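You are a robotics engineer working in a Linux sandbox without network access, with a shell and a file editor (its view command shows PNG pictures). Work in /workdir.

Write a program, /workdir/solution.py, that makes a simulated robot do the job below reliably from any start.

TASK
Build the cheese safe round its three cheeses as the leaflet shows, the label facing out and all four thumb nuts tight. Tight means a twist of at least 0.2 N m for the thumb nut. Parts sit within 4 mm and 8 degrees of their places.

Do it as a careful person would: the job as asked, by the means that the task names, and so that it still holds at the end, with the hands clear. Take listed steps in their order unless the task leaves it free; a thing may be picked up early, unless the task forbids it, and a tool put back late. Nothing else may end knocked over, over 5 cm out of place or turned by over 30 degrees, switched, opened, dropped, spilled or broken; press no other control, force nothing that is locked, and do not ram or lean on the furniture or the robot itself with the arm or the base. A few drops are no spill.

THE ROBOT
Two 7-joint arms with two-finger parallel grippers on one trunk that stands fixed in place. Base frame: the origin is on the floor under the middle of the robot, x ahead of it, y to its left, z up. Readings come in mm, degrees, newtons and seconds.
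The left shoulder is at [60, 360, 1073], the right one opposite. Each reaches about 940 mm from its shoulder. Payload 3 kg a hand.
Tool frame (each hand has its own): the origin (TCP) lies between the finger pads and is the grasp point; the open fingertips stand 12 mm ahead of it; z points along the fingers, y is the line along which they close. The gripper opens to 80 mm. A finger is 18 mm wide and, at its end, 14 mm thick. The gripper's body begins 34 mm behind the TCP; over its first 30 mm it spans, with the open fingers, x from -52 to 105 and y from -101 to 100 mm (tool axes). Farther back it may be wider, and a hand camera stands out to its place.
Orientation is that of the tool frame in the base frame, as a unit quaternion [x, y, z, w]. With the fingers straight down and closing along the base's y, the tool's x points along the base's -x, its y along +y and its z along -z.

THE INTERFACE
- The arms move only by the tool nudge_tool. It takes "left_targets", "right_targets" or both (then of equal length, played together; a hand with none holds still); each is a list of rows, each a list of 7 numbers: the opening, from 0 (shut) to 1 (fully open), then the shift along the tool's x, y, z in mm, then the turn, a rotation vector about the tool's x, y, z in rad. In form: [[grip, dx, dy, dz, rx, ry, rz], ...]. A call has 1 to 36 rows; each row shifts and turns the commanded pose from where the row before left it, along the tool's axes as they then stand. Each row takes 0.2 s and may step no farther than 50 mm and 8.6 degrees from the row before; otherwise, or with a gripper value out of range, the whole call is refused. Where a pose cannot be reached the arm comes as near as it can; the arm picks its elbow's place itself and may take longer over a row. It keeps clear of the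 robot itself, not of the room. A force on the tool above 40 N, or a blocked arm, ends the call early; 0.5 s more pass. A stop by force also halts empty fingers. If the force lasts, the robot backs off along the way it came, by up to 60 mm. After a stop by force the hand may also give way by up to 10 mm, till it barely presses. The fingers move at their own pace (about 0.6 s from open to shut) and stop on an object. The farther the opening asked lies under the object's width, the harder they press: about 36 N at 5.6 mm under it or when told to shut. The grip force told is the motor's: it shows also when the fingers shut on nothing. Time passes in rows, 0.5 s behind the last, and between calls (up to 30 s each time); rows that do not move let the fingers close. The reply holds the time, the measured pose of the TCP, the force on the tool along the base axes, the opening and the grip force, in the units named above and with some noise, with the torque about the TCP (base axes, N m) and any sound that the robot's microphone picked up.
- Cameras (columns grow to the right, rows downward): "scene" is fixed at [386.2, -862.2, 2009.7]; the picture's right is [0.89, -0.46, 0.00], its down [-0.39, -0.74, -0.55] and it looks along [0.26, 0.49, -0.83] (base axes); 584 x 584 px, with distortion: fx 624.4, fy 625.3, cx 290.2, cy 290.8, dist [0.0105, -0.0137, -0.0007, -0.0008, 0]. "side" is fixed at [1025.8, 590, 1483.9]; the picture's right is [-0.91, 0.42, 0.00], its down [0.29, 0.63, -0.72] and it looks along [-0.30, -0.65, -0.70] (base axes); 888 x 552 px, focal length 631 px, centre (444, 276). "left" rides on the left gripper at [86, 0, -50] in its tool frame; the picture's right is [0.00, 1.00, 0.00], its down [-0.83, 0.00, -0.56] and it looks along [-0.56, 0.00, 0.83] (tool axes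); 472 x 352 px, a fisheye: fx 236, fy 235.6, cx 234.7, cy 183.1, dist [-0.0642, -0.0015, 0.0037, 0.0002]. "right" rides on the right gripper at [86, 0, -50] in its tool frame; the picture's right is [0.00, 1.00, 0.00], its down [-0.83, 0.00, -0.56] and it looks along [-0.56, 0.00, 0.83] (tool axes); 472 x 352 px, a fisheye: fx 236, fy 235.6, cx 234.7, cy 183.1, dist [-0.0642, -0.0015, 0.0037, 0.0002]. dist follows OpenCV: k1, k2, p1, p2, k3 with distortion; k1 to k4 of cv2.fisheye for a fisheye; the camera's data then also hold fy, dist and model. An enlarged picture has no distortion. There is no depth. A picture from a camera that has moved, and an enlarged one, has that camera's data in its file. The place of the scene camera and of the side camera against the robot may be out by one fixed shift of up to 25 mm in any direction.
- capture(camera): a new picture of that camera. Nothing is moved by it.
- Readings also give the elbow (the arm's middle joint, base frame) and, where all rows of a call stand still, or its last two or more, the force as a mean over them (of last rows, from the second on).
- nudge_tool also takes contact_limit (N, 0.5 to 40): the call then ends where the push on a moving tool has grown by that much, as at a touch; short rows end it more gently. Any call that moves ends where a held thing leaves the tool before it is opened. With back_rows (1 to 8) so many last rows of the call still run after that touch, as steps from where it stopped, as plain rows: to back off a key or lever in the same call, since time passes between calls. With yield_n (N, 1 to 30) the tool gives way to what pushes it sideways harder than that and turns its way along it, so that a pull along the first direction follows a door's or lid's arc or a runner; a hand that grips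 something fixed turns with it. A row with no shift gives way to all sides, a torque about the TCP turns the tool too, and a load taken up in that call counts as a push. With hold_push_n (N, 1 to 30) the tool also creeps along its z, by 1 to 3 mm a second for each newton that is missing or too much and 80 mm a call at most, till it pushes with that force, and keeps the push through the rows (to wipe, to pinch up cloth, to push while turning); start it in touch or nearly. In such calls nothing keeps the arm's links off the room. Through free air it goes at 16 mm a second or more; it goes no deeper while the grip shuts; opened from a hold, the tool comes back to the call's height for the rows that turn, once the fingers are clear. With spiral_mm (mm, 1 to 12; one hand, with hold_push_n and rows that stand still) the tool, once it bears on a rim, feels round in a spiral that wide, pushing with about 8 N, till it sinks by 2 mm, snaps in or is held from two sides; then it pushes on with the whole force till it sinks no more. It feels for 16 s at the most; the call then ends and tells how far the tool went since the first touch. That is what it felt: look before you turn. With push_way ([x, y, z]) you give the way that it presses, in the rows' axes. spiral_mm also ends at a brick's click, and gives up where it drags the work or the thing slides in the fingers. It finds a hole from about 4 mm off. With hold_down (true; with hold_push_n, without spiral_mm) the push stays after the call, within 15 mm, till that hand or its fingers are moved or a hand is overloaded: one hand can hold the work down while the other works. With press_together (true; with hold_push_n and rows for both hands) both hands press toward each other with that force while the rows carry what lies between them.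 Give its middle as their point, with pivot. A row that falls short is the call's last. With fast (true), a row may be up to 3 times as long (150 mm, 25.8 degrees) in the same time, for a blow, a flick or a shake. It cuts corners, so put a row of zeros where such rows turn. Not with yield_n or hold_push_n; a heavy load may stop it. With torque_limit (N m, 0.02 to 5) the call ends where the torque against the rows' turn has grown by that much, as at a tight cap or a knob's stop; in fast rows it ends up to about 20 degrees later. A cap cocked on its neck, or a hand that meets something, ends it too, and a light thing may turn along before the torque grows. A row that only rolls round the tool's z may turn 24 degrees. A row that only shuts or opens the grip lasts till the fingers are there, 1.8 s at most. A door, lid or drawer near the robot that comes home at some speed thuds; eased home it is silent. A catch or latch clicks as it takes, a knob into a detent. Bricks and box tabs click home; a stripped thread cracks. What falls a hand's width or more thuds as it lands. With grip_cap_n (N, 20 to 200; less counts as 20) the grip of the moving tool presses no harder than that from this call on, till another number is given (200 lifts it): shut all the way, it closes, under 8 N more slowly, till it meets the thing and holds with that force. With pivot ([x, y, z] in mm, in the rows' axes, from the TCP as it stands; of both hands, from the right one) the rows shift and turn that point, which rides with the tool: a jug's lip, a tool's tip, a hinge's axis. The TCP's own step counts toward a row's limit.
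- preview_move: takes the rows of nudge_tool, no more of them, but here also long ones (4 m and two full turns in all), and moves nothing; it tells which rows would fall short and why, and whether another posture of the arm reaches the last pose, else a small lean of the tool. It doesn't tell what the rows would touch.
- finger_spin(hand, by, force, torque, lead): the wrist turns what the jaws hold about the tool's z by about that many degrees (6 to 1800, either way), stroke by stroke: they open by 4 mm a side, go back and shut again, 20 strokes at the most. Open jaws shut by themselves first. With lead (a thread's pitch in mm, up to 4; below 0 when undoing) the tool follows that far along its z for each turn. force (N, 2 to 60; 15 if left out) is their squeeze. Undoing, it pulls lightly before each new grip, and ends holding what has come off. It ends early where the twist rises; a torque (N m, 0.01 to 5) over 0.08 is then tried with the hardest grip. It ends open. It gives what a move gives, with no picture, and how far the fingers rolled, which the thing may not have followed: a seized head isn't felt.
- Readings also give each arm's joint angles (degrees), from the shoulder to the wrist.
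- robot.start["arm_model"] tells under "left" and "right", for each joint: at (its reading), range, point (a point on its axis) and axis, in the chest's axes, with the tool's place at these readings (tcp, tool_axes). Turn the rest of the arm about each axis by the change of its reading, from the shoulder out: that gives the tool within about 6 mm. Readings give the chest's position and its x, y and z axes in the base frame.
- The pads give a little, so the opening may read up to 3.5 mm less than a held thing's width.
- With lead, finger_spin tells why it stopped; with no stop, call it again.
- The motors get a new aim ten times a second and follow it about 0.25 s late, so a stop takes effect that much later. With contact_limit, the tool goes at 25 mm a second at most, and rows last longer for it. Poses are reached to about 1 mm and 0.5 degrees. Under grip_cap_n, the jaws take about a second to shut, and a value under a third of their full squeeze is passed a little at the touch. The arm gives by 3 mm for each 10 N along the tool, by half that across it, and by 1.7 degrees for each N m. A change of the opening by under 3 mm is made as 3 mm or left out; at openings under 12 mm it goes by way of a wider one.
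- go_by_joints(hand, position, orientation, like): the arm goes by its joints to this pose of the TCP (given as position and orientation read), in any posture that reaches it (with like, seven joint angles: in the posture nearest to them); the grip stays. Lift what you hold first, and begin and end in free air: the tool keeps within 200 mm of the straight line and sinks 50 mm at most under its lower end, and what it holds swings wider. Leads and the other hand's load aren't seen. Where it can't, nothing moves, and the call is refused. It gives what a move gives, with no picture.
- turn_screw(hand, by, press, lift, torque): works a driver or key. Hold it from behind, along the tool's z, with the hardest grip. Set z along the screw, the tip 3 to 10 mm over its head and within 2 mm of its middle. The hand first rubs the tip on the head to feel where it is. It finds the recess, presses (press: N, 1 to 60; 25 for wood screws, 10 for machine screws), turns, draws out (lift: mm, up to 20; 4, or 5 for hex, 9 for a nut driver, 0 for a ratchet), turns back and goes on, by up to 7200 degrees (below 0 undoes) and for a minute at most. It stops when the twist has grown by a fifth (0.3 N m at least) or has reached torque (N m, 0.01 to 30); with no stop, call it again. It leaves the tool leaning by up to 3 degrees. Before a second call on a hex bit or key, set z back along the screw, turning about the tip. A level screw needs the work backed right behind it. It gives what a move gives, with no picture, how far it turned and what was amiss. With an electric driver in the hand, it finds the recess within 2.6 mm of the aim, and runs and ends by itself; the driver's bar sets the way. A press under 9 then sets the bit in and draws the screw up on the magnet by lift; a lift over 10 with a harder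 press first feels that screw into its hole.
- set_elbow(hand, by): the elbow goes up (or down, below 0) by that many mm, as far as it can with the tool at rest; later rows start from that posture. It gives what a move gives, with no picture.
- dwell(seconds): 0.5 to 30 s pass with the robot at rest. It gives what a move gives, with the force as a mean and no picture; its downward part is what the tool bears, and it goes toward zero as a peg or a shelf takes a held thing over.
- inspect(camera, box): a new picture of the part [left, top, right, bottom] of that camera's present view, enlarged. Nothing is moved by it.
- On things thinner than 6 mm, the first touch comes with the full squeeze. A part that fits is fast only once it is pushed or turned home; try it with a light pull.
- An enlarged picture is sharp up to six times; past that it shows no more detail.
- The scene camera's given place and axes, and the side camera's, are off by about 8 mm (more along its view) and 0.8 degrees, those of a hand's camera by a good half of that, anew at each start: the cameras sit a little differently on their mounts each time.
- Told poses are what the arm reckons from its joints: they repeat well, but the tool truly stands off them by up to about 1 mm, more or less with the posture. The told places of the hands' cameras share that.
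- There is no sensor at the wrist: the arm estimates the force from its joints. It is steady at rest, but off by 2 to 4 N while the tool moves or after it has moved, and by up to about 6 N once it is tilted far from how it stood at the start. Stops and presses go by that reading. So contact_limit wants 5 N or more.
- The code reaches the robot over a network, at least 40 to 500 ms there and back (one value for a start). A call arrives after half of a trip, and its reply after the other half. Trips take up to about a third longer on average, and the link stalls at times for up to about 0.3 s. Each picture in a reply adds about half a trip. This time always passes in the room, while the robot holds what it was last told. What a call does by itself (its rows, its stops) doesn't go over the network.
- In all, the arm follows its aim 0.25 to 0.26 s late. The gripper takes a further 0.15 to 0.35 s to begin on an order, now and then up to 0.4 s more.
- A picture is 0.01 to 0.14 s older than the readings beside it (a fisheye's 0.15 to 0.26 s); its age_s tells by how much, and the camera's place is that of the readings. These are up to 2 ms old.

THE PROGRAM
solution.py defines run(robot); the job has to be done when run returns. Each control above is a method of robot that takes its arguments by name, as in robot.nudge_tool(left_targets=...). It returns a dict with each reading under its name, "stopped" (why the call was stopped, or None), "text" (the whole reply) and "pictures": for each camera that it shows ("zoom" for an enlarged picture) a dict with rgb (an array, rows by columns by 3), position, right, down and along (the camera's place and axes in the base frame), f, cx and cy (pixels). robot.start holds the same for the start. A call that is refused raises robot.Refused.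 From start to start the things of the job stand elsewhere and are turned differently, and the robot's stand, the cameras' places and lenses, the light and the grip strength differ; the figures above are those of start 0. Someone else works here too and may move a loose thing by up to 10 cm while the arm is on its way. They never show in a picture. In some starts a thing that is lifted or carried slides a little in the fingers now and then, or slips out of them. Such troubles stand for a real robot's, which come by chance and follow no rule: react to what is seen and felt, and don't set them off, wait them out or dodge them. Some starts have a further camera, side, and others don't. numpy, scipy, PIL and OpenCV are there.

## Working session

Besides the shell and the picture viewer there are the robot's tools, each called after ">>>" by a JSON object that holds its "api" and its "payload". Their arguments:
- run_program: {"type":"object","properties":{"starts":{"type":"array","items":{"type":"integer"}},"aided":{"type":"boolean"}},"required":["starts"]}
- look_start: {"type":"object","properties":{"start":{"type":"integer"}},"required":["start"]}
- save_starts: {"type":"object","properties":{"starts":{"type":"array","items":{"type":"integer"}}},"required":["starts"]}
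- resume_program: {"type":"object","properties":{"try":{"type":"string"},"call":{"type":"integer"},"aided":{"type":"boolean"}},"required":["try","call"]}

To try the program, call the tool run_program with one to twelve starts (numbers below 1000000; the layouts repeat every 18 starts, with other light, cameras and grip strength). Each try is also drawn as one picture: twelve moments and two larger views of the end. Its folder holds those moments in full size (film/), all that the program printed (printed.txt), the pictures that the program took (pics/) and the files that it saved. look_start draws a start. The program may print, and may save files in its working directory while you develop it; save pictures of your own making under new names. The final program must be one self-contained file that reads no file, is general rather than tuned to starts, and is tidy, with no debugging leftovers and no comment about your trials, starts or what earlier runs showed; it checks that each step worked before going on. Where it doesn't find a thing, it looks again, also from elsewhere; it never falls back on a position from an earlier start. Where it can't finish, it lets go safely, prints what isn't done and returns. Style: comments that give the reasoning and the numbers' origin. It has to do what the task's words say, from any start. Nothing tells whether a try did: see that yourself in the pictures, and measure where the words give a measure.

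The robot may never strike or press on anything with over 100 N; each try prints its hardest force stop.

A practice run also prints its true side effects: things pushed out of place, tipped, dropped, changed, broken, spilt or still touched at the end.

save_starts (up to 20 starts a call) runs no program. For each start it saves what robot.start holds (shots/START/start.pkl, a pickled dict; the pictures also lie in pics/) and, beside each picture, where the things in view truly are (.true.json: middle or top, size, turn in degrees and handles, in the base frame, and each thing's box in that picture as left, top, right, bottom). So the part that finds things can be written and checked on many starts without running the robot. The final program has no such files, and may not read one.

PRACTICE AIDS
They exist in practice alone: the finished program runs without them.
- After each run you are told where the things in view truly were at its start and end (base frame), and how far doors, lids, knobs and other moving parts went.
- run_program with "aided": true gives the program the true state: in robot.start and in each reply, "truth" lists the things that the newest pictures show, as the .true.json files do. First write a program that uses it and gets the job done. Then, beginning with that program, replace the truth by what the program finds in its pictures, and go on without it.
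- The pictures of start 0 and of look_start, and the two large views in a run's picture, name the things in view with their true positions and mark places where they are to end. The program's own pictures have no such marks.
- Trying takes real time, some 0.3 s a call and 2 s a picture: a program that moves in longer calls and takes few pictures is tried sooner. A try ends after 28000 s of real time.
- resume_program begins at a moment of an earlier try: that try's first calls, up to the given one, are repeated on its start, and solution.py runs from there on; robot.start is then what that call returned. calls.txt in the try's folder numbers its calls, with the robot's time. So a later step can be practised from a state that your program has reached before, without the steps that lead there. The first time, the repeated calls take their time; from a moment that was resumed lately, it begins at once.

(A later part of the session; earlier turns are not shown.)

>>> {"api": "run_program", "payload": {"starts": [71,72,73,74,75,76,77,78,79,80,81,82]}}

```text
start 71: the program ran to its end; ended at 1422 s after 742 calls; force stops 0; side effects: none; picture: runs/023_start71/film.png
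truly, at the start (base frame, mm): cheese safe base middle [837.0, -76.0, 823.0], turned -82.0 degrees; grooved post middle [616.0, 42.0, 805.0], turned -91.0 degrees; grooved post middle [630.0, 173.0, 805.0], turned 79.0 degrees; grooved post middle [677.0, 172.0, 805.0], turned 26.0 degrees; grooved post middle [686.0, 273.0, 805.0], turned -163.0 degrees; slatted rack middle [644.0, -438.0, 754.0], turned -78.0 degrees; goat cheese middle [639.0, -208.0, 763.0], turned -85.0 degrees; ashed cheese middle [646.0, -283.0, 772.0], turned -85.0 degrees; washed cheese middle [632.0, -134.0, 766.0], turned -85.0 degrees; long gauze panel middle [864.0, 318.0, 810.0], turned -21.0 degrees; short gauze panel middle [845.0, 269.0, 810.0], turned -21.0 degrees; short gauze panel middle [827.0, 221.0, 810.0], turned -21.0 degrees; labelled gauze panel middle [806.0, 167.0, 810.0], turned -21.0 degrees; cheese safe roof middle [866.0, -411.0, 757.0], turned -83.0 degrees; thumb nut middle [620.0, 87.0, 749.0], turned -99.0 degrees; thumb nut middle [619.0, -5.0, 749.0], turned -120.0 degrees
truly, at the end (base frame, mm): cheese safe base middle [667.0, -452.0, 823.0], turned -91.0 degrees; grooved post middle [734.0, -549.0, 819.0], turned 90.0 degrees; grooved post middle [740.0, -359.0, 819.0], turned -179.0 degrees; grooved post middle [594.0, -547.0, 819.0], turned -1.0 degrees; grooved post middle [599.0, -356.0, 819.0], turned -89.0 degrees; slatted rack middle [666.0, -454.0, 768.0], turned -91.0 degrees; goat cheese middle [669.0, -402.0, 780.0], turned -91.0 degrees; ashed cheese middle [667.0, -453.0, 789.0], turned -91.0 degrees; washed cheese middle [666.0, -507.0, 783.0], turned -91.0 degrees; long gauze panel middle [738.0, -454.0, 822.0], turned -92.0 degrees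; short gauze panel middle [669.0, -357.0, 822.0], turned 178.0 degrees; short gauze panel middle [665.0, -548.0, 822.0], turned 179.0 degrees; labelled gauze panel middle [591.0, -452.0, 822.0], turned -92.0 degrees; cheese safe roof middle [666.0, -452.0, 901.0], turned -92.0 degrees; thumb nut middle [595.0, -546.0, 903.0], turned -31.0 degrees; thumb nut middle [739.0, -359.0, 903.0], turned -18.0 degrees
0 look round 20; 1 clear the roof out of the way 31; 2 bring the base within reach 16; 3 rack 32; 4 slide the base to the work place 17; 5 goat cheese 22; 6 ashed cheese 24; 7 washed cheese 23; 8 post 1 39; 9 post 2 39; 10 post 3 58; 11 post 4 60; Starting the step again: the long panel hangs askew in the fingers.
12 long panel 146; 13 short panel 67; 14 short panel 62; 15 labelled panel 74; 16 roof 35; 17 nut 1 118; 18 nut 2 116; 19 nut 3 113; A nut has come to its stop, but only 0.20 N m of its twist could be felt.
20 nut 4 301; DONE 1422

start 72: the program ran to its end; ended at 1670 s after 915 calls; force stops 0; side effects: none; picture: runs/023_start72/film.png
truly, at the start (base frame, mm): cheese safe base middle [801.0, -130.0, 823.0], turned -88.0 degrees; grooved post middle [770.0, 196.0, 805.0], turned -58.0 degrees; grooved post middle [627.0, 131.0, 805.0], turned 57.0 degrees; grooved post middle [747.0, 125.0, 805.0], turned -6.0 degrees; grooved post middle [639.0, 236.0, 805.0], turned -154.0 degrees; slatted rack middle [616.0, -448.0, 754.0], turned -92.0 degrees; goat cheese middle [641.0, -193.0, 763.0], turned -89.0 degrees; ashed cheese middle [642.0, -268.0, 772.0], turned -89.0 degrees; washed cheese middle [639.0, -118.0, 766.0], turned -89.0 degrees; long gauze panel middle [864.0, 286.0, 810.0], turned 9.0 degrees; short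 gauze panel middle [872.0, 235.0, 810.0], turned 9.0 degrees; short gauze panel middle [880.0, 184.0, 810.0], turned 9.0 degrees; labelled gauze panel middle [888.0, 127.0, 810.0], turned 9.0 degrees; cheese safe roof middle [832.0, -442.0, 757.0], turned -101.0 degrees; thumb nut middle [620.0, -21.0, 749.0], turned -112.0 degrees; thumb nut middle [599.0, 32.0, 749.0], turned -76.0 degrees
truly, at the end (base frame, mm): cheese safe base middle [686.0, -452.0, 823.0], turned -91.0 degrees; grooved post middle [614.0, -546.0, 819.0], turned -2.0 degrees; grooved post middle [754.0, -549.0, 819.0], turned 89.0 degrees; grooved post middle [757.0, -359.0, 819.0], turned 178.0 degrees; grooved post middle [617.0, -356.0, 819.0], turned -91.0 degrees; slatted rack middle [685.0, -453.0, 768.0], turned -91.0 degrees; goat cheese middle [687.0, -401.0, 780.0], turned -91.0 degrees; ashed cheese middle [686.0, -452.0, 789.0], turned -91.0 degrees; washed cheese middle [685.0, -506.0, 783.0], turned -91.0 degrees; long gauze panel middle [756.0, -455.0, 822.0], turned -91.0 degrees; short gauze panel middle [684.0, -548.0, 822.0], turned 179.0 degrees; short gauze panel middle [688.0, -357.0, 822.0], turned 179.0 degrees; labelled gauze panel middle [611.0, -451.0, 822.0], turned -91.0 degrees; cheese safe roof middle [686.0, -453.0, 901.0], turned -91.0 degrees; thumb nut middle [800.0, -251.0, 749.0], turned 136.0 degrees; thumb nut middle [614.0, -546.0, 903.0], turned 2.0 degrees
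0 look round 20; 1 clear the roof out of the way 28; 2 bring the base within reach 0; 3 rack 22; 4 slide the base to the work place 16; 5 goat cheese 22; 6 ashed cheese 20; Starting the step again: stopped in row 14 (right hand): the held thing left the tool; the commanded pose is now the measured one.
7 washed cheese 66; 8 post 1 36; 9 post 2 64; 10 post 3 60; 11 post 4 58; 12 long panel 70; 13 short panel 65; 14 short panel 63; Starting the step again: stopped in row 7 (right hand): the held thing left the tool; the commanded pose is now the measured one.
15 labelled panel 390; 16 roof 31; 17 nut 1 146; 18 nut 2 132; 19 nut 3 121; Starting the step again: stopped in row 1 (right hand): the held thing left the tool; the commanded pose is now the measured one.

FAILED nut 4 Failure('no nut came to hand')

start 73: the program ran to its end; ended at 558 s after 292 calls; force stops 0; side effects: none; picture: runs/023_start73/film.png
truly, at the start (base frame, mm): cheese safe base middle [798.0, -55.0, 823.0], turned -90.0 degrees; grooved post middle [616.0, 107.0, 805.0], turned -80.0 degrees; grooved post middle [681.0, 173.0, 805.0], turned 122.0 degrees; grooved post middle [631.0, 244.0, 805.0], turned -39.0 degrees; grooved post middle [694.0, 360.0, 805.0], turned 169.0 degrees; slatted rack middle [645.0, -477.0, 754.0], turned -111.0 degrees; goat cheese middle [621.0, -172.0, 763.0], turned -88.0 degrees; ashed cheese middle [624.0, -247.0, 772.0], turned -88.0 degrees; washed cheese middle [618.0, -97.0, 766.0], turned -88.0 degrees; long gauze panel middle [863.0, 317.0, 810.0], turned -20.0 degrees; short gauze panel middle [845.0, 268.0, 810.0], turned -20.0 degrees; short gauze panel middle [828.0, 219.0, 810.0], turned -20.0 degrees; labelled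 gauze panel middle [808.0, 164.0, 810.0], turned -20.0 degrees; cheese safe roof middle [851.0, -362.0, 757.0], turned -77.0 degrees; thumb nut middle [596.0, -27.0, 749.0], turned -92.0 degrees; thumb nut middle [590.0, 47.0, 749.0], turned -59.0 degrees
truly, at the end (base frame, mm): cheese safe base middle [690.0, -437.0, 823.0], turned -95.0 degrees; grooved post middle [616.0, 107.0, 805.0], turned -80.0 degrees; grooved post middle [681.0, 173.0, 805.0], turned 122.0 degrees; grooved post middle [631.0, 244.0, 805.0], turned -39.0 degrees; grooved post middle [694.0, 360.0, 805.0], turned 169.0 degrees; slatted rack middle [689.0, -438.0, 768.0], turned -95.0 degrees; goat cheese middle [621.0, -174.0, 763.0], turned -93.0 degrees; ashed cheese middle [624.0, -247.0, 772.0], turned -88.0 degrees; washed cheese middle [618.0, -97.0, 766.0], turned -88.0 degrees; long gauze panel middle [863.0, 317.0, 810.0], turned -20.0 degrees; short gauze panel middle [845.0, 268.0, 810.0], turned -20.0 degrees; short gauze panel middle [828.0, 219.0, 810.0], turned -20.0 degrees; labelled gauze panel middle [808.0, 164.0, 810.0], turned -20.0 degrees; cheese safe roof middle [680.0, -689.0, 757.0], turned 180.0 degrees; thumb nut middle [596.0, -27.0, 749.0], turned -92.0 degrees; thumb nut middle [590.0, 47.0, 749.0], turned -59.0 degrees
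0 look round 19; Starting the step again: the roof isn't where it was.
1 clear the roof out of the way 110; 2 bring the base within reach 0; Starting the step again: the base isn't where it was.
Starting the step again: the base isn't where it was.
Starting the step again: the base isn't where it was.
3 rack 128; 4 slide the base to the work place 16; Starting the step again: the base isn't where it was.
Starting the step again: the base isn't where it was.
Starting the step again: the base isn't where it was.
Starting the step again: the base isn't where it was.
Starting the step again: the base isn't where it was.
Starting the step again: the base isn't where it was.
Starting the step again: the base isn't where it was.
Starting the step again: the base isn't where it was.

FAILED goat cheese Failure('it went wrong eight times')

start 74: the program ran to its end; ended at 1401 s after 652 calls; force stops 0; side effects: none; picture: runs/023_start74/film.png
truly, at the start (base frame, mm): cheese safe base middle [817.0, -90.0, 823.0], turned -93.0 degrees; grooved post middle [682.0, 125.0, 805.0], turned -95.0 degrees; grooved post middle [719.0, 208.0, 805.0], turned 103.0 degrees; grooved post middle [605.0, 259.0, 805.0], turned 19.0 degrees; grooved post middle [773.0, 374.0, 805.0], turned 141.0 degrees; slatted rack middle [644.0, -400.0, 754.0], turned -90.0 degrees; goat cheese middle [621.0, -164.0, 763.0], turned -96.0 degrees; ashed cheese middle [613.0, -239.0, 772.0], turned -96.0 degrees; washed cheese middle [629.0, -90.0, 766.0], turned -96.0 degrees; long gauze panel middle [881.0, 273.0, 810.0], turned -25.0 degrees; short gauze panel middle [859.0, 226.0, 810.0], turned -25.0 degrees; short gauze panel middle [838.0, 178.0, 810.0],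 turned -25.0 degrees; labelled gauze panel middle [814.0, 126.0, 810.0], turned -25.0 degrees; cheese safe roof middle [839.0, -368.0, 757.0], turned -74.0 degrees; thumb nut middle [612.0, -1.0, 749.0], turned -82.0 degrees; thumb nut middle [594.0, 101.0, 749.0], turned -92.0 degrees
truly, at the end (base frame, mm): cheese safe base middle [690.0, -423.0, 823.0], turned -95.0 degrees; grooved post middle [752.0, -524.0, 819.0], turned 86.0 degrees; grooved post middle [767.0, -334.0, 819.0], turned 175.0 degrees; grooved post middle [611.0, -512.0, 819.0], turned -5.0 degrees; grooved post middle [627.0, -323.0, 819.0], turned -95.0 degrees; slatted rack middle [689.0, -423.0, 768.0], turned -95.0 degrees; goat cheese middle [694.0, -372.0, 780.0], turned -95.0 degrees; ashed cheese middle [690.0, -422.0, 789.0], turned -95.0 degrees; washed cheese middle [685.0, -477.0, 783.0], turned -95.0 degrees; long gauze panel middle [759.0, -430.0, 822.0], turned -95.0 degrees; short gauze panel middle [697.0, -329.0, 822.0], turned 175.0 degrees; short gauze panel middle [681.0, -518.0, 822.0], turned 175.0 degrees; labelled gauze panel middle [613.0, -417.0, 822.0], turned -95.0 degrees; cheese safe roof middle [689.0, -424.0, 901.0], turned -95.0 degrees; thumb nut middle [612.0, -512.0, 903.0], turned 12.0 degrees; thumb nut middle [628.0, -322.0, 903.0], turned -5.0 degrees
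0 look round 23; 1 clear the roof out of the way 33; 2 bring the base within reach 0; 3 rack 26; 4 slide the base to the work place 23; 5 goat cheese 24; 6 ashed cheese 22; 7 washed cheese 26; 8 post 1 46; 9 post 2 64; 10 post 3 68; 11 post 4 68; 12 long panel 81; 13 short panel 72; 14 short panel 70; 15 labelled panel 65; 16 roof 33; 17 nut 1 121; Starting the step again: the fingers stopped at 0 mm, not on the nut.
Starting the step again: the nut isn't where it was.
18 nut 2 198; 19 nut 3 138; 20 nut 4 189; DONE 1401

start 75: the program ran to its end; ended at 1778 s after 899 calls; force stops 0; side effects: none; picture: runs/023_start75/film.png
truly, at the start (base frame, mm): cheese safe base middle [839.0, -75.0, 823.0], turned -70.0 degrees; grooved post middle [593.0, 106.0, 805.0], turned -66.0 degrees; grooved post middle [704.0, 159.0, 805.0], turned 63.0 degrees; grooved post middle [590.0, 171.0, 805.0], turned -11.0 degrees; grooved post middle [675.0, 240.0, 805.0], turned 156.0 degrees; slatted rack middle [659.0, -440.0, 754.0], turned -94.0 degrees; goat cheese middle [619.0, -204.0, 763.0], turned -96.0 degrees; ashed cheese middle [611.0, -279.0, 772.0], turned -96.0 degrees; washed cheese middle [626.0, -130.0, 766.0], turned -96.0 degrees; long gauze panel middle [833.0, 321.0, 810.0], turned 4.0 degrees; short gauze panel middle [837.0, 269.0, 810.0], turned 4.0 degrees; short gauze panel middle [841.0, 217.0, 810.0], turned 4.0 degrees; labelled gauze panel middle [845.0, 160.0, 810.0], turned 4.0 degrees; cheese safe roof middle [851.0, -442.0, 757.0], turned -104.0 degrees; thumb nut middle [604.0, 0.0, 749.0], turned -58.0 degrees; thumb nut middle [593.0, -51.0, 749.0], turned -67.0 degrees
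truly, at the end (base frame, mm): cheese safe base middle [674.0, -459.0, 823.0], turned -91.0 degrees; grooved post middle [742.0, -555.0, 819.0], turned 89.0 degrees; grooved post middle [603.0, -553.0, 819.0], turned -3.0 degrees; grooved post middle [745.0, -365.0, 819.0], turned 179.0 degrees; grooved post middle [605.0, -363.0, 819.0], turned -91.0 degrees; slatted rack middle [672.0, -460.0, 768.0], turned -91.0 degrees; goat cheese middle [675.0, -409.0, 780.0], turned -91.0 degrees; ashed cheese middle [675.0, -459.0, 789.0], turned -91.0 degrees; washed cheese middle [674.0, -513.0, 783.0], turned -91.0 degrees; long gauze panel middle [743.0, -461.0, 822.0], turned -91.0 degrees; short gauze panel middle [673.0, -555.0, 822.0], turned 179.0 degrees; short gauze panel middle [675.0, -365.0, 822.0], turned 179.0 degrees; labelled gauze panel middle [599.0, -458.0, 822.0], turned -91.0 degrees; cheese safe roof middle [675.0, -459.0, 901.0], turned -91.0 degrees; thumb nut middle [745.0, -364.0, 903.0], turned 40.0 degrees; thumb nut middle [743.0, -554.0, 903.0], turned 144.0 degrees
0 look round 18; 1 clear the roof out of the way 30; 2 bring the base within reach 16; 3 rack 26; 4 slide the base to the work place 16; 5 goat cheese 20; 6 ashed cheese 20; 7 washed cheese 23; Starting the step again: stopped in row 23 (right hand): the held thing left the tool; the commanded pose is now the measured one.
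8 post 1 127; Starting the step again: stopped in row 20 (right hand): the held thing left the tool; the commanded pose is now the measured one.
9 post 2 85; 10 post 3 59; 11 post 4 60; 12 long panel 69; Starting the step again: stopped in row 8 (right hand): the held thing left the tool; the commanded pose is now the measured one.
Starting the step again: stopped in row 16 (right hand): the held thing left the tool; the commanded pose is now the measured one.
13 short panel 416; 14 short panel 65; 15 labelled panel 58; 16 roof 30; 17 nut 1 134; 18 nut 2 120; 19 nut 3 158; 20 nut 4 222; DONE 1778

start 76: the program ran to its end; ended at 1265 s after 598 calls; force stops 0; side effects: none; picture: runs/023_start76/film.png
truly, at the start (base frame, mm): cheese safe base middle [819.0, -106.0, 823.0], turned -85.0 degrees; grooved post middle [667.0, 81.0, 805.0], turned -71.0 degrees; grooved post middle [643.0, 143.0, 805.0], turned 111.0 degrees; grooved post middle [595.0, 253.0, 805.0], turned -18.0 degrees; grooved post middle [603.0, 200.0, 805.0], turned 175.0 degrees; slatted rack middle [632.0, -469.0, 754.0], turned -81.0 degrees; goat cheese middle [655.0, -180.0, 763.0], turned -93.0 degrees; ashed cheese middle [651.0, -255.0, 772.0], turned -93.0 degrees; washed cheese middle [660.0, -105.0, 766.0], turned -93.0 degrees; long gauze panel middle [799.0, 309.0, 810.0], turned 32.0 degrees; short gauze panel middle [827.0, 265.0, 810.0], turned 32.0 degrees; short gauze panel middle [855.0, 221.0, 810.0], turned 32.0 degrees; labelled gauze panel middle [885.0, 172.0, 810.0], turned 32.0 degrees; cheese safe roof middle [845.0, -432.0, 757.0], turned -73.0 degrees; thumb nut middle [624.0, -1.0, 749.0], turned -89.0 degrees; thumb nut middle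 [589.0, 94.0, 749.0], turned -68.0 degrees
truly, at the end (base frame, mm): cheese safe base middle [686.0, -448.0, 823.0], turned -92.0 degrees; grooved post middle [753.0, -546.0, 819.0], turned 88.0 degrees; grooved post middle [760.0, -355.0, 819.0], turned 177.0 degrees; grooved post middle [619.0, -352.0, 819.0], turned -91.0 degrees; grooved post middle [613.0, -542.0, 819.0], turned -2.0 degrees; slatted rack middle [685.0, -449.0, 768.0], turned -92.0 degrees; goat cheese middle [688.0, -397.0, 780.0], turned -92.0 degrees; ashed cheese middle [688.0, -449.0, 789.0], turned -92.0 degrees; washed cheese middle [684.0, -501.0, 783.0], turned -92.0 degrees; long gauze panel middle [757.0, -450.0, 822.0], turned -92.0 degrees; short gauze panel middle [684.0, -543.0, 822.0], turned 178.0 degrees; short gauze panel middle [690.0, -353.0, 822.0], turned 179.0 degrees; labelled gauze panel middle [610.0, -446.0, 822.0], turned -92.0 degrees; cheese safe roof middle [687.0, -448.0, 901.0], turned -92.0 degrees; thumb nut middle [759.0, -356.0, 903.0], turned 11.0 degrees; thumb nut middle [619.0, -351.0, 903.0], turned 86.0 degrees
0 look round 22; 1 clear the roof out of the way 33; 2 bring the base within reach 0; 3 rack 28; 4 slide the base to the work place 18; 5 goat cheese 23; 6 ashed cheese 29; 7 washed cheese 26; 8 post 1 46; 9 post 2 49; 10 post 3 45; 11 post 4 62; 12 long panel 73; 13 short panel 75; 14 short panel 69; 15 labelled panel 66; 16 roof 38; 17 nut 1 132; 18 nut 2 124; 19 nut 3 119; Starting the step again: stopped in row 16 (right hand): the held thing left the tool; the commanded pose is now the measured one.
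20 nut 4 180; DONE 1265

start 77: the program ran to its end; ended at 1442 s after 736 calls; force stops 0; side effects: none; picture: runs/023_start77/film.png
truly, at the start (base frame, mm): cheese safe base middle [812.0, -137.0, 823.0], turned -98.0 degrees; grooved post middle [653.0, 123.0, 805.0], turned -115.0 degrees; grooved post middle [687.0, 187.0, 805.0], turned 81.0 degrees; grooved post middle [738.0, 275.0, 805.0], turned 11.0 degrees; grooved post middle [741.0, 352.0, 805.0], turned -152.0 degrees; slatted rack middle [648.0, -477.0, 754.0], turned -103.0 degrees; goat cheese middle [631.0, -170.0, 763.0], turned -95.0 degrees; ashed cheese middle [624.0, -245.0, 772.0], turned -95.0 degrees; washed cheese middle [638.0, -95.0, 766.0], turned -95.0 degrees; long gauze panel middle [850.0, 229.0, 810.0], turned 25.0 degrees; short gauze panel middle [872.0, 182.0, 810.0], turned 25.0 degrees; short gauze panel middle [894.0, 135.0, 810.0], turned 25.0 degrees; labelled gauze panel middle [918.0, 82.0, 810.0], turned 25.0 degrees; cheese safe roof middle [845.0, -411.0, 757.0], turned -85.0 degrees; thumb nut middle [622.0, -15.0, 749.0], turned -64.0 degrees; thumb nut middle [735.0, 132.0, 749.0], turned -107.0 degrees
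truly, at the end (base frame, mm): cheese safe base middle [674.0, -437.0, 823.0], turned -94.0 degrees; grooved post middle [737.0, -537.0, 819.0], turned 86.0 degrees; grooved post middle [751.0, -347.0, 819.0], turned 174.0 degrees; grooved post middle [597.0, -527.0, 819.0], turned -4.0 degrees; grooved post middle [611.0, -337.0, 819.0], turned -95.0 degrees; slatted rack middle [673.0, -438.0, 768.0], turned -94.0 degrees; goat cheese middle [678.0, -386.0, 780.0], turned -94.0 degrees; ashed cheese middle [675.0, -436.0, 789.0], turned -94.0 degrees; washed cheese middle [670.0, -490.0, 783.0], turned -94.0 degrees; long gauze panel middle [743.0, -442.0, 822.0], turned -94.0 degrees; short gauze panel middle [666.0, -532.0, 822.0], turned 176.0 degrees; short gauze panel middle [682.0, -342.0, 822.0], turned 176.0 degrees; labelled gauze panel middle [597.0, -432.0, 822.0], turned -94.0 degrees; cheese safe roof middle [673.0, -437.0, 901.0], turned -94.0 degrees; thumb nut middle [737.0, -537.0, 903.0], turned 25.0 degrees; thumb nut middle [611.0, -337.0, 903.0], turned -63.0 degrees
0 look round 20; 1 clear the roof out of the way 32; 2 bring the base within reach 0; Starting the step again: stopped in row 6 (right hand): the held thing left the tool; the commanded pose is now the measured one.
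Starting the step again: the fingers stopped at 0 mm, not on the rack.
Starting the step again: the rack isn't where it was.
3 rack 108; 4 slide the base to the work place 16; 5 goat cheese 22; 6 ashed cheese 20; 7 washed cheese 25; Starting the step again: the post has left the fingers.
8 post 1 95; 9 post 2 55; 10 post 3 60; Starting the step again: stopped in row 2 (right hand): the held thing left the tool; the commanded pose is now the measured one.
11 post 4 114; 12 long panel 66; 13 short panel 72; 14 short panel 67; 15 labelled panel 61; 16 roof 36; 17 nut 1 143; 18 nut 2 112; 19 nut 3 150; 20 nut 4 160; DONE 1442

start 78: the program ran to its end; ended at 1118 s after 604 calls; force stops 0; side effects: none; picture: runs/023_start78/film.png
truly, at the start (base frame, mm): cheese safe base middle [824.0, -131.0, 823.0], turned -87.0 degrees; grooved post middle [712.0, 135.0, 805.0], turned -74.0 degrees; grooved post middle [691.0, 53.0, 805.0], turned 99.0 degrees; grooved post middle [635.0, 211.0, 805.0], turned -34.0 degrees; grooved post middle [701.0, 199.0, 805.0], turned 171.0 degrees; slatted rack middle [628.0, -454.0, 754.0], turned -93.0 degrees; goat cheese middle [616.0, -191.0, 763.0], turned -85.0 degrees; ashed cheese middle [623.0, -266.0, 772.0], turned -85.0 degrees; washed cheese middle [610.0, -117.0, 766.0], turned -85.0 degrees; long gauze panel middle [817.0, 318.0, 810.0], turned 17.0 degrees; short gauze panel middle [832.0, 269.0, 810.0], turned 17.0 degrees; short gauze panel middle [847.0, 219.0, 810.0], turned 17.0 degrees; labelled gauze panel middle [864.0, 164.0, 810.0], turned 17.0 degrees; cheese safe roof middle [813.0, -411.0, 757.0], turned -92.0 degrees; thumb nut middle [610.0, -42.0, 749.0], turned -96.0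 degrees; thumb nut middle [604.0, 111.0, 749.0], turned -70.0 degrees
truly, at the end (base frame, mm): cheese safe base middle [685.0, -442.0, 823.0], turned -93.0 degrees; grooved post middle [759.0, -350.0, 819.0], turned 175.0 degrees; grooved post middle [750.0, -540.0, 819.0], turned 86.0 degrees; grooved post middle [618.0, -344.0, 819.0], turned -93.0 degrees; grooved post middle [609.0, -534.0, 819.0], turned -3.0 degrees; slatted rack middle [684.0, -442.0, 768.0], turned -93.0 degrees; goat cheese middle [687.0, -390.0, 780.0], turned -93.0 degrees; ashed cheese middle [685.0, -443.0, 789.0], turned -93.0 degrees; washed cheese middle [682.0, -495.0, 783.0], turned -93.0 degrees; long gauze panel middle [754.0, -446.0, 822.0], turned -92.0 degrees; short gauze panel middle [680.0, -537.0, 822.0], turned 177.0 degrees; short gauze panel middle [689.0, -347.0, 822.0], turned 178.0 degrees; labelled gauze panel middle [608.0, -438.0, 822.0], turned -93.0 degrees; cheese safe roof middle [685.0, -442.0, 901.0], turned -93.0 degrees; thumb nut middle [750.0, -540.0, 903.0], turned -28.0 degrees; thumb nut middle [610.0, -533.0, 903.0], turned -7.0 degrees
0 look round 18; 1 clear the roof out of the way 30; 2 bring the base within reach 0; 3 rack 21; 4 slide the base to the work place 15; 5 goat cheese 20; 6 ashed cheese 26; 7 washed cheese 23; 8 post 1 37; 9 post 2 50; 10 post 3 57; 11 post 4 54; 12 long panel 63; 13 short panel 67; 14 short panel 60; 15 labelled panel 58; 16 roof 33; 17 nut 1 107; 18 nut 2 110; 19 nut 3 121; 20 nut 4 139; DONE 1118

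start 79: the program ran to its end; ended at 1208 s after 630 calls; force stops 0; side effects: none; picture: runs/023_start79/film.png
truly, at the start (base frame, mm): cheese safe base middle [831.0, -126.0, 823.0], turned -101.0 degrees; grooved post middle [713.0, 174.0, 805.0], turned -86.0 degrees; grooved post middle [649.0, 151.0, 805.0], turned 59.0 degrees; grooved post middle [591.0, 162.0, 805.0], turned 6.0 degrees; grooved post middle [643.0, 203.0, 805.0], turned -177.0 degrees; slatted rack middle [643.0, -426.0, 754.0], turned -103.0 degrees; goat cheese middle [638.0, -188.0, 763.0], turned -96.0 degrees; ashed cheese middle [630.0, -262.0, 772.0], turned -96.0 degrees; washed cheese middle [645.0, -113.0, 766.0], turned -96.0 degrees; long gauze panel middle [804.0, 275.0, 810.0], turned 0.0 degrees; short gauze panel middle [804.0, 223.0, 810.0], turned 0.0 degrees; short gauze panel middle [804.0, 171.0, 810.0], turned 0.0 degrees; labelled gauze panel middle [804.0, 114.0, 810.0], turned 0.0 degrees; cheese safe roof middle [837.0, -430.0, 757.0], turned -89.0 degrees; thumb nut middle [585.0, -22.0, 749.0], turned -75.0 degrees; thumb nut middle [595.0, 83.0, 749.0], turned -104.0 degrees
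truly, at the end (base frame, mm): cheese safe base middle [675.0, -446.0, 823.0], turned -92.0 degrees; grooved post middle [601.0, -538.0, 819.0], turned -2.0 degrees; grooved post middle [741.0, -544.0, 819.0], turned 86.0 degrees; grooved post middle [749.0, -354.0, 819.0], turned 175.0 degrees; grooved post middle [608.0, -348.0, 819.0], turned -92.0 degrees; slatted rack middle [674.0, -447.0, 768.0], turned -92.0 degrees; goat cheese middle [677.0, -395.0, 780.0], turned -92.0 degrees; ashed cheese middle [675.0, -445.0, 789.0], turned -92.0 degrees; washed cheese middle [673.0, -499.0, 783.0], turned -83.0 degrees; long gauze panel middle [744.0, -450.0, 822.0], turned -92.0 degrees; short gauze panel middle [672.0, -540.0, 822.0], turned 178.0 degrees; short gauze panel middle [679.0, -351.0, 822.0], turned 178.0 degrees; labelled gauze panel middle [599.0, -442.0, 822.0], turned -92.0 degrees; cheese safe roof middle [675.0, -446.0, 901.0], turned -92.0 degrees; thumb nut middle [741.0, -544.0, 903.0], turned 24.0 degrees; thumb nut middle [609.0, -348.0, 903.0], turned -20.0 degrees
0 look round 19; 1 clear the roof out of the way 28; 2 bring the base within reach 0; 3 rack 25; 4 slide the base to the work place 16; 5 goat cheese 22; 6 ashed cheese 19; Starting the step again: stopped in row 7 (right hand): the held thing left the tool; the commanded pose is now the measured one.
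Starting the step again: the washed cheese has left the fingers.
7 washed cheese 64; 8 post 1 35; Starting the step again: stopped in row 5 (right hand): the held thing left the tool; the commanded pose is now the measured one.
9 post 2 93; 10 post 3 62; 11 post 4 52; 12 long panel 63; 13 short panel 65; 14 short panel 66; 15 labelled panel 57; 16 roof 33; 17 nut 1 121; 18 nut 2 111; 19 nut 3 129; 20 nut 4 120; DONE 1208

start 80: the program ran to its end; ended at 1545 s after 690 calls; force stops 0; side effects: none; picture: runs/023_start80/film.png
truly, at the start (base frame, mm): cheese safe base middle [827.0, -99.0, 823.0], turned -71.0 degrees; grooved post middle [651.0, 107.0, 805.0], turned -83.0 degrees; grooved post middle [633.0, 183.0, 805.0], turned 66.0 degrees; grooved post middle [627.0, 242.0, 805.0], turned 12.0 degrees; grooved post middle [674.0, 325.0, 805.0], turned 151.0 degrees; slatted rack middle [655.0, -430.0, 754.0], turned -90.0 degrees; goat cheese middle [637.0, -212.0, 763.0], turned -86.0 degrees; ashed cheese middle [642.0, -287.0, 772.0], turned -86.0 degrees; washed cheese middle [632.0, -137.0, 766.0], turned -86.0 degrees; long gauze panel middle [855.0, 282.0, 810.0], turned -24.0 degrees; short gauze panel middle [834.0, 234.0, 810.0], turned -24.0 degrees; short gauze panel middle [812.0, 187.0, 810.0], turned -24.0 degrees; labelled gauze panel middle [789.0, 134.0, 810.0], turned -24.0 degrees; cheese safe roof middle [819.0, -386.0, 757.0], turned -86.0 degrees; thumb nut middle [593.0, -20.0, 749.0], turned -83.0 degrees; thumb nut middle [597.0, 92.0, 749.0], turned -93.0 degrees
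truly, at the end (base frame, mm): cheese safe base middle [669.0, -459.0, 823.0], turned -91.0 degrees; grooved post middle [738.0, -555.0, 819.0], turned 89.0 degrees; grooved post middle [740.0, -364.0, 819.0], turned 179.0 degrees; grooved post middle [597.0, -553.0, 819.0], turned -1.0 degrees; grooved post middle [600.0, -362.0, 819.0], turned -91.0 degrees; slatted rack middle [668.0, -460.0, 768.0], turned -91.0 degrees; goat cheese middle [671.0, -406.0, 780.0], turned -91.0 degrees; ashed cheese middle [671.0, -457.0, 789.0], turned -91.0 degrees; washed cheese middle [670.0, -511.0, 783.0], turned -91.0 degrees; long gauze panel middle [739.0, -460.0, 822.0], turned -90.0 degrees; short gauze panel middle [671.0, -363.0, 822.0], turned 179.0 degrees; short gauze panel middle [669.0, -554.0, 822.0], turned 179.0 degrees; labelled gauze panel middle [593.0, -458.0, 822.0], turned -90.0 degrees; cheese safe roof middle [670.0, -459.0, 901.0], turned -91.0 degrees; thumb nut middle [741.0, -365.0, 903.0], turned 15.0 degrees; thumb nut middle [601.0, -362.0, 903.0], turned -7.0 degrees
0 look round 22; 1 clear the roof out of the way 33; 2 bring the base within reach 17; 3 rack 29; 4 slide the base to the work place 18; 5 goat cheese 23; 6 ashed cheese 26; 7 washed cheese 25; 8 post 1 46; 9 post 2 45; 10 post 3 66; 11 post 4 63; 12 long panel 72; 13 short panel 73; 14 short panel 69; 15 labelled panel 65; 16 roof 36; 17 nut 1 149; 18 nut 2 122; Starting the step again: the nut doesn't sit right.
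Starting the step again: the nut doesn't sit right.
19 nut 3 411; 20 nut 4 123; DONE 1544

start 81: the program ran to its end; ended at 1266 s after 634 calls; force stops 0; side effects: none; picture: runs/023_start81/film.png
truly, at the start (base frame, mm): cheese safe base middle [810.0, -119.0, 823.0], turned -98.0 degrees; grooved post middle [618.0, 139.0, 805.0], turned -91.0 degrees; grooved post middle [673.0, 153.0, 805.0], turned 86.0 degrees; grooved post middle [727.0, 292.0, 805.0], turned 28.0 degrees; grooved post middle [641.0, 232.0, 805.0], turned 156.0 degrees; slatted rack middle [643.0, -438.0, 754.0], turned -88.0 degrees; goat cheese middle [640.0, -212.0, 763.0], turned -91.0 degrees; ashed cheese middle [639.0, -287.0, 772.0], turned -91.0 degrees; washed cheese middle [642.0, -137.0, 766.0], turned -91.0 degrees; long gauze panel middle [822.0, 243.0, 810.0], turned 6.0 degrees; short gauze panel middle [828.0, 192.0, 810.0], turned 6.0 degrees; short gauze panel middle [833.0, 140.0, 810.0], turned 6.0 degrees; labelled gauze panel middle [839.0, 83.0, 810.0], turned 6.0 degrees; cheese safe roof middle [827.0, -438.0, 757.0], turned -91.0 degrees; thumb nut middle [626.0, -8.0, 749.0], turned -108.0 degrees; thumb nut middle [613.0, 90.0, 749.0], turned -89.0 degrees
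truly, at the end (base frame, mm): cheese safe base middle [673.0, -459.0, 823.0], turned -89.0 degrees; grooved post middle [745.0, -554.0, 819.0], turned 90.0 degrees; grooved post middle [742.0, -364.0, 819.0], turned -180.0 degrees; grooved post middle [601.0, -365.0, 819.0], turned -88.0 degrees; grooved post middle [605.0, -556.0, 819.0], turned 1.0 degrees; slatted rack middle [672.0, -461.0, 768.0], turned -89.0 degrees; goat cheese middle [673.0, -409.0, 780.0], turned -90.0 degrees; ashed cheese middle [673.0, -458.0, 789.0], turned -89.0 degrees; washed cheese middle [675.0, -514.0, 783.0], turned -89.0 degrees; long gauze panel middle [743.0, -459.0, 822.0], turned -89.0 degrees; short gauze panel middle [676.0, -556.0, 822.0], turned -179.0 degrees; short gauze panel middle [672.0, -364.0, 822.0], turned -179.0 degrees; labelled gauze panel middle [598.0, -462.0, 822.0], turned -89.0 degrees; cheese safe roof middle [674.0, -461.0, 901.0], turned -89.0 degrees; thumb nut middle [742.0, -363.0, 903.0], turned -11.0 degrees; thumb nut middle [602.0, -366.0, 903.0], turned -7.0 degrees
0 look round 20; 1 clear the roof out of the way 29; 2 bring the base within reach 0; 3 rack 29; 4 slide the base to the work place 18; 5 goat cheese 21; 6 ashed cheese 24; 7 washed cheese 23; 8 post 1 39; 9 post 2 71; 10 post 3 68; 11 post 4 62; 12 long panel 66; Starting the step again: the short panel hangs askew in the fingers.
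13 short panel 101; 14 short panel 64; 15 labelled panel 63; 16 roof 31; 17 nut 1 138; 18 nut 2 124; 19 nut 3 135; 20 nut 4 133; DONE 1266

start 82: the program ran to its end; ended at 1743 s after 873 calls; force stops 0; side effects: none; picture: runs/023_start82/film.png
truly, at the start (base frame, mm): cheese safe base middle [840.0, -112.0, 823.0], turned -103.0 degrees; grooved post middle [600.0, 92.0, 805.0], turned -84.0 degrees; grooved post middle [658.0, 126.0, 805.0], turned 111.0 degrees; grooved post middle [629.0, 209.0, 805.0], turned -32.0 degrees; grooved post middle [581.0, 312.0, 805.0], turned 175.0 degrees; slatted rack middle [630.0, -471.0, 754.0], turned -102.0 degrees; goat cheese middle [650.0, -181.0, 763.0], turned -87.0 degrees; ashed cheese middle [654.0, -256.0, 772.0], turned -87.0 degrees; washed cheese middle [646.0, -106.0, 766.0], turned -87.0 degrees; long gauze panel middle [809.0, 296.0, 810.0], turned -1.0 degrees; short gauze panel middle [808.0, 244.0, 810.0], turned -1.0 degrees; short gauze panel middle [808.0, 192.0, 810.0], turned -1.0 degrees; labelled gauze panel middle [807.0, 134.0, 810.0], turned -1.0 degrees; cheese safe roof middle [825.0, -435.0, 757.0], turned -98.0 degrees; thumb nut middle [735.0, 80.0, 749.0], turned -73.0 degrees; thumb nut middle [593.0, 14.0, 749.0], turned -59.0 degrees
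truly, at the end (base frame, mm): cheese safe base middle [673.0, -443.0, 823.0], turned -94.0 degrees; grooved post middle [737.0, -543.0, 819.0], turned 84.0 degrees; grooved post middle [750.0, -354.0, 819.0], turned 173.0 degrees; grooved post middle [596.0, -534.0, 819.0], turned -4.0 degrees; grooved post middle [610.0, -344.0, 819.0], turned -94.0 degrees; slatted rack middle [672.0, -444.0, 768.0], turned -94.0 degrees; goat cheese middle [677.0, -393.0, 780.0], turned -95.0 degrees; ashed cheese middle [674.0, -443.0, 789.0], turned -95.0 degrees; washed cheese middle [670.0, -497.0, 783.0], turned -94.0 degrees; long gauze panel middle [743.0, -448.0, 822.0], turned -94.0 degrees; short gauze panel middle [665.0, -537.0, 822.0], turned 176.0 degrees; short gauze panel middle [681.0, -348.0, 822.0], turned 176.0 degrees; labelled gauze panel middle [596.0, -439.0, 822.0], turned -94.0 degrees; cheese safe roof middle [674.0, -444.0, 901.0], turned -94.0 degrees; thumb nut middle [611.0, -343.0, 903.0], turned 70.0 degrees; thumb nut middle [750.0, -354.0, 903.0], turned 37.0 degrees
0 look round 21; 1 clear the roof out of the way 32; 2 bring the base within reach 0; Starting the step again: stopped in row 7 (right hand): the held thing left the tool; the commanded pose is now the measured one.
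3 rack 66; 4 slide the base to the work place 18; 5 goat cheese 23; 6 ashed cheese 24; 7 washed cheese 24; Starting the step again: stopped in row 22 (right hand): the held thing left the tool; the commanded pose is now the measured one.
Starting the step again: the post has left the fingers.
8 post 1 234; 9 post 2 47; Starting the step again: stopped in row 2 (right hand): the held thing left the tool; the commanded pose is now the measured one.
Starting the step again: stopped in row 8 (right hand): the held thing left the tool; the commanded pose is now the measured one.
10 post 3 181; 11 post 4 66; 12 long panel 74; Starting the step again: the short panel doesn't find its grooves.
13 short panel 200; 14 short panel 71; 15 labelled panel 63; Starting the step again: the roof has left the fingers.
16 roof 53; 17 nut 1 121; 18 nut 2 140; 19 nut 3 122; 20 nut 4 153; DONE 1743
```

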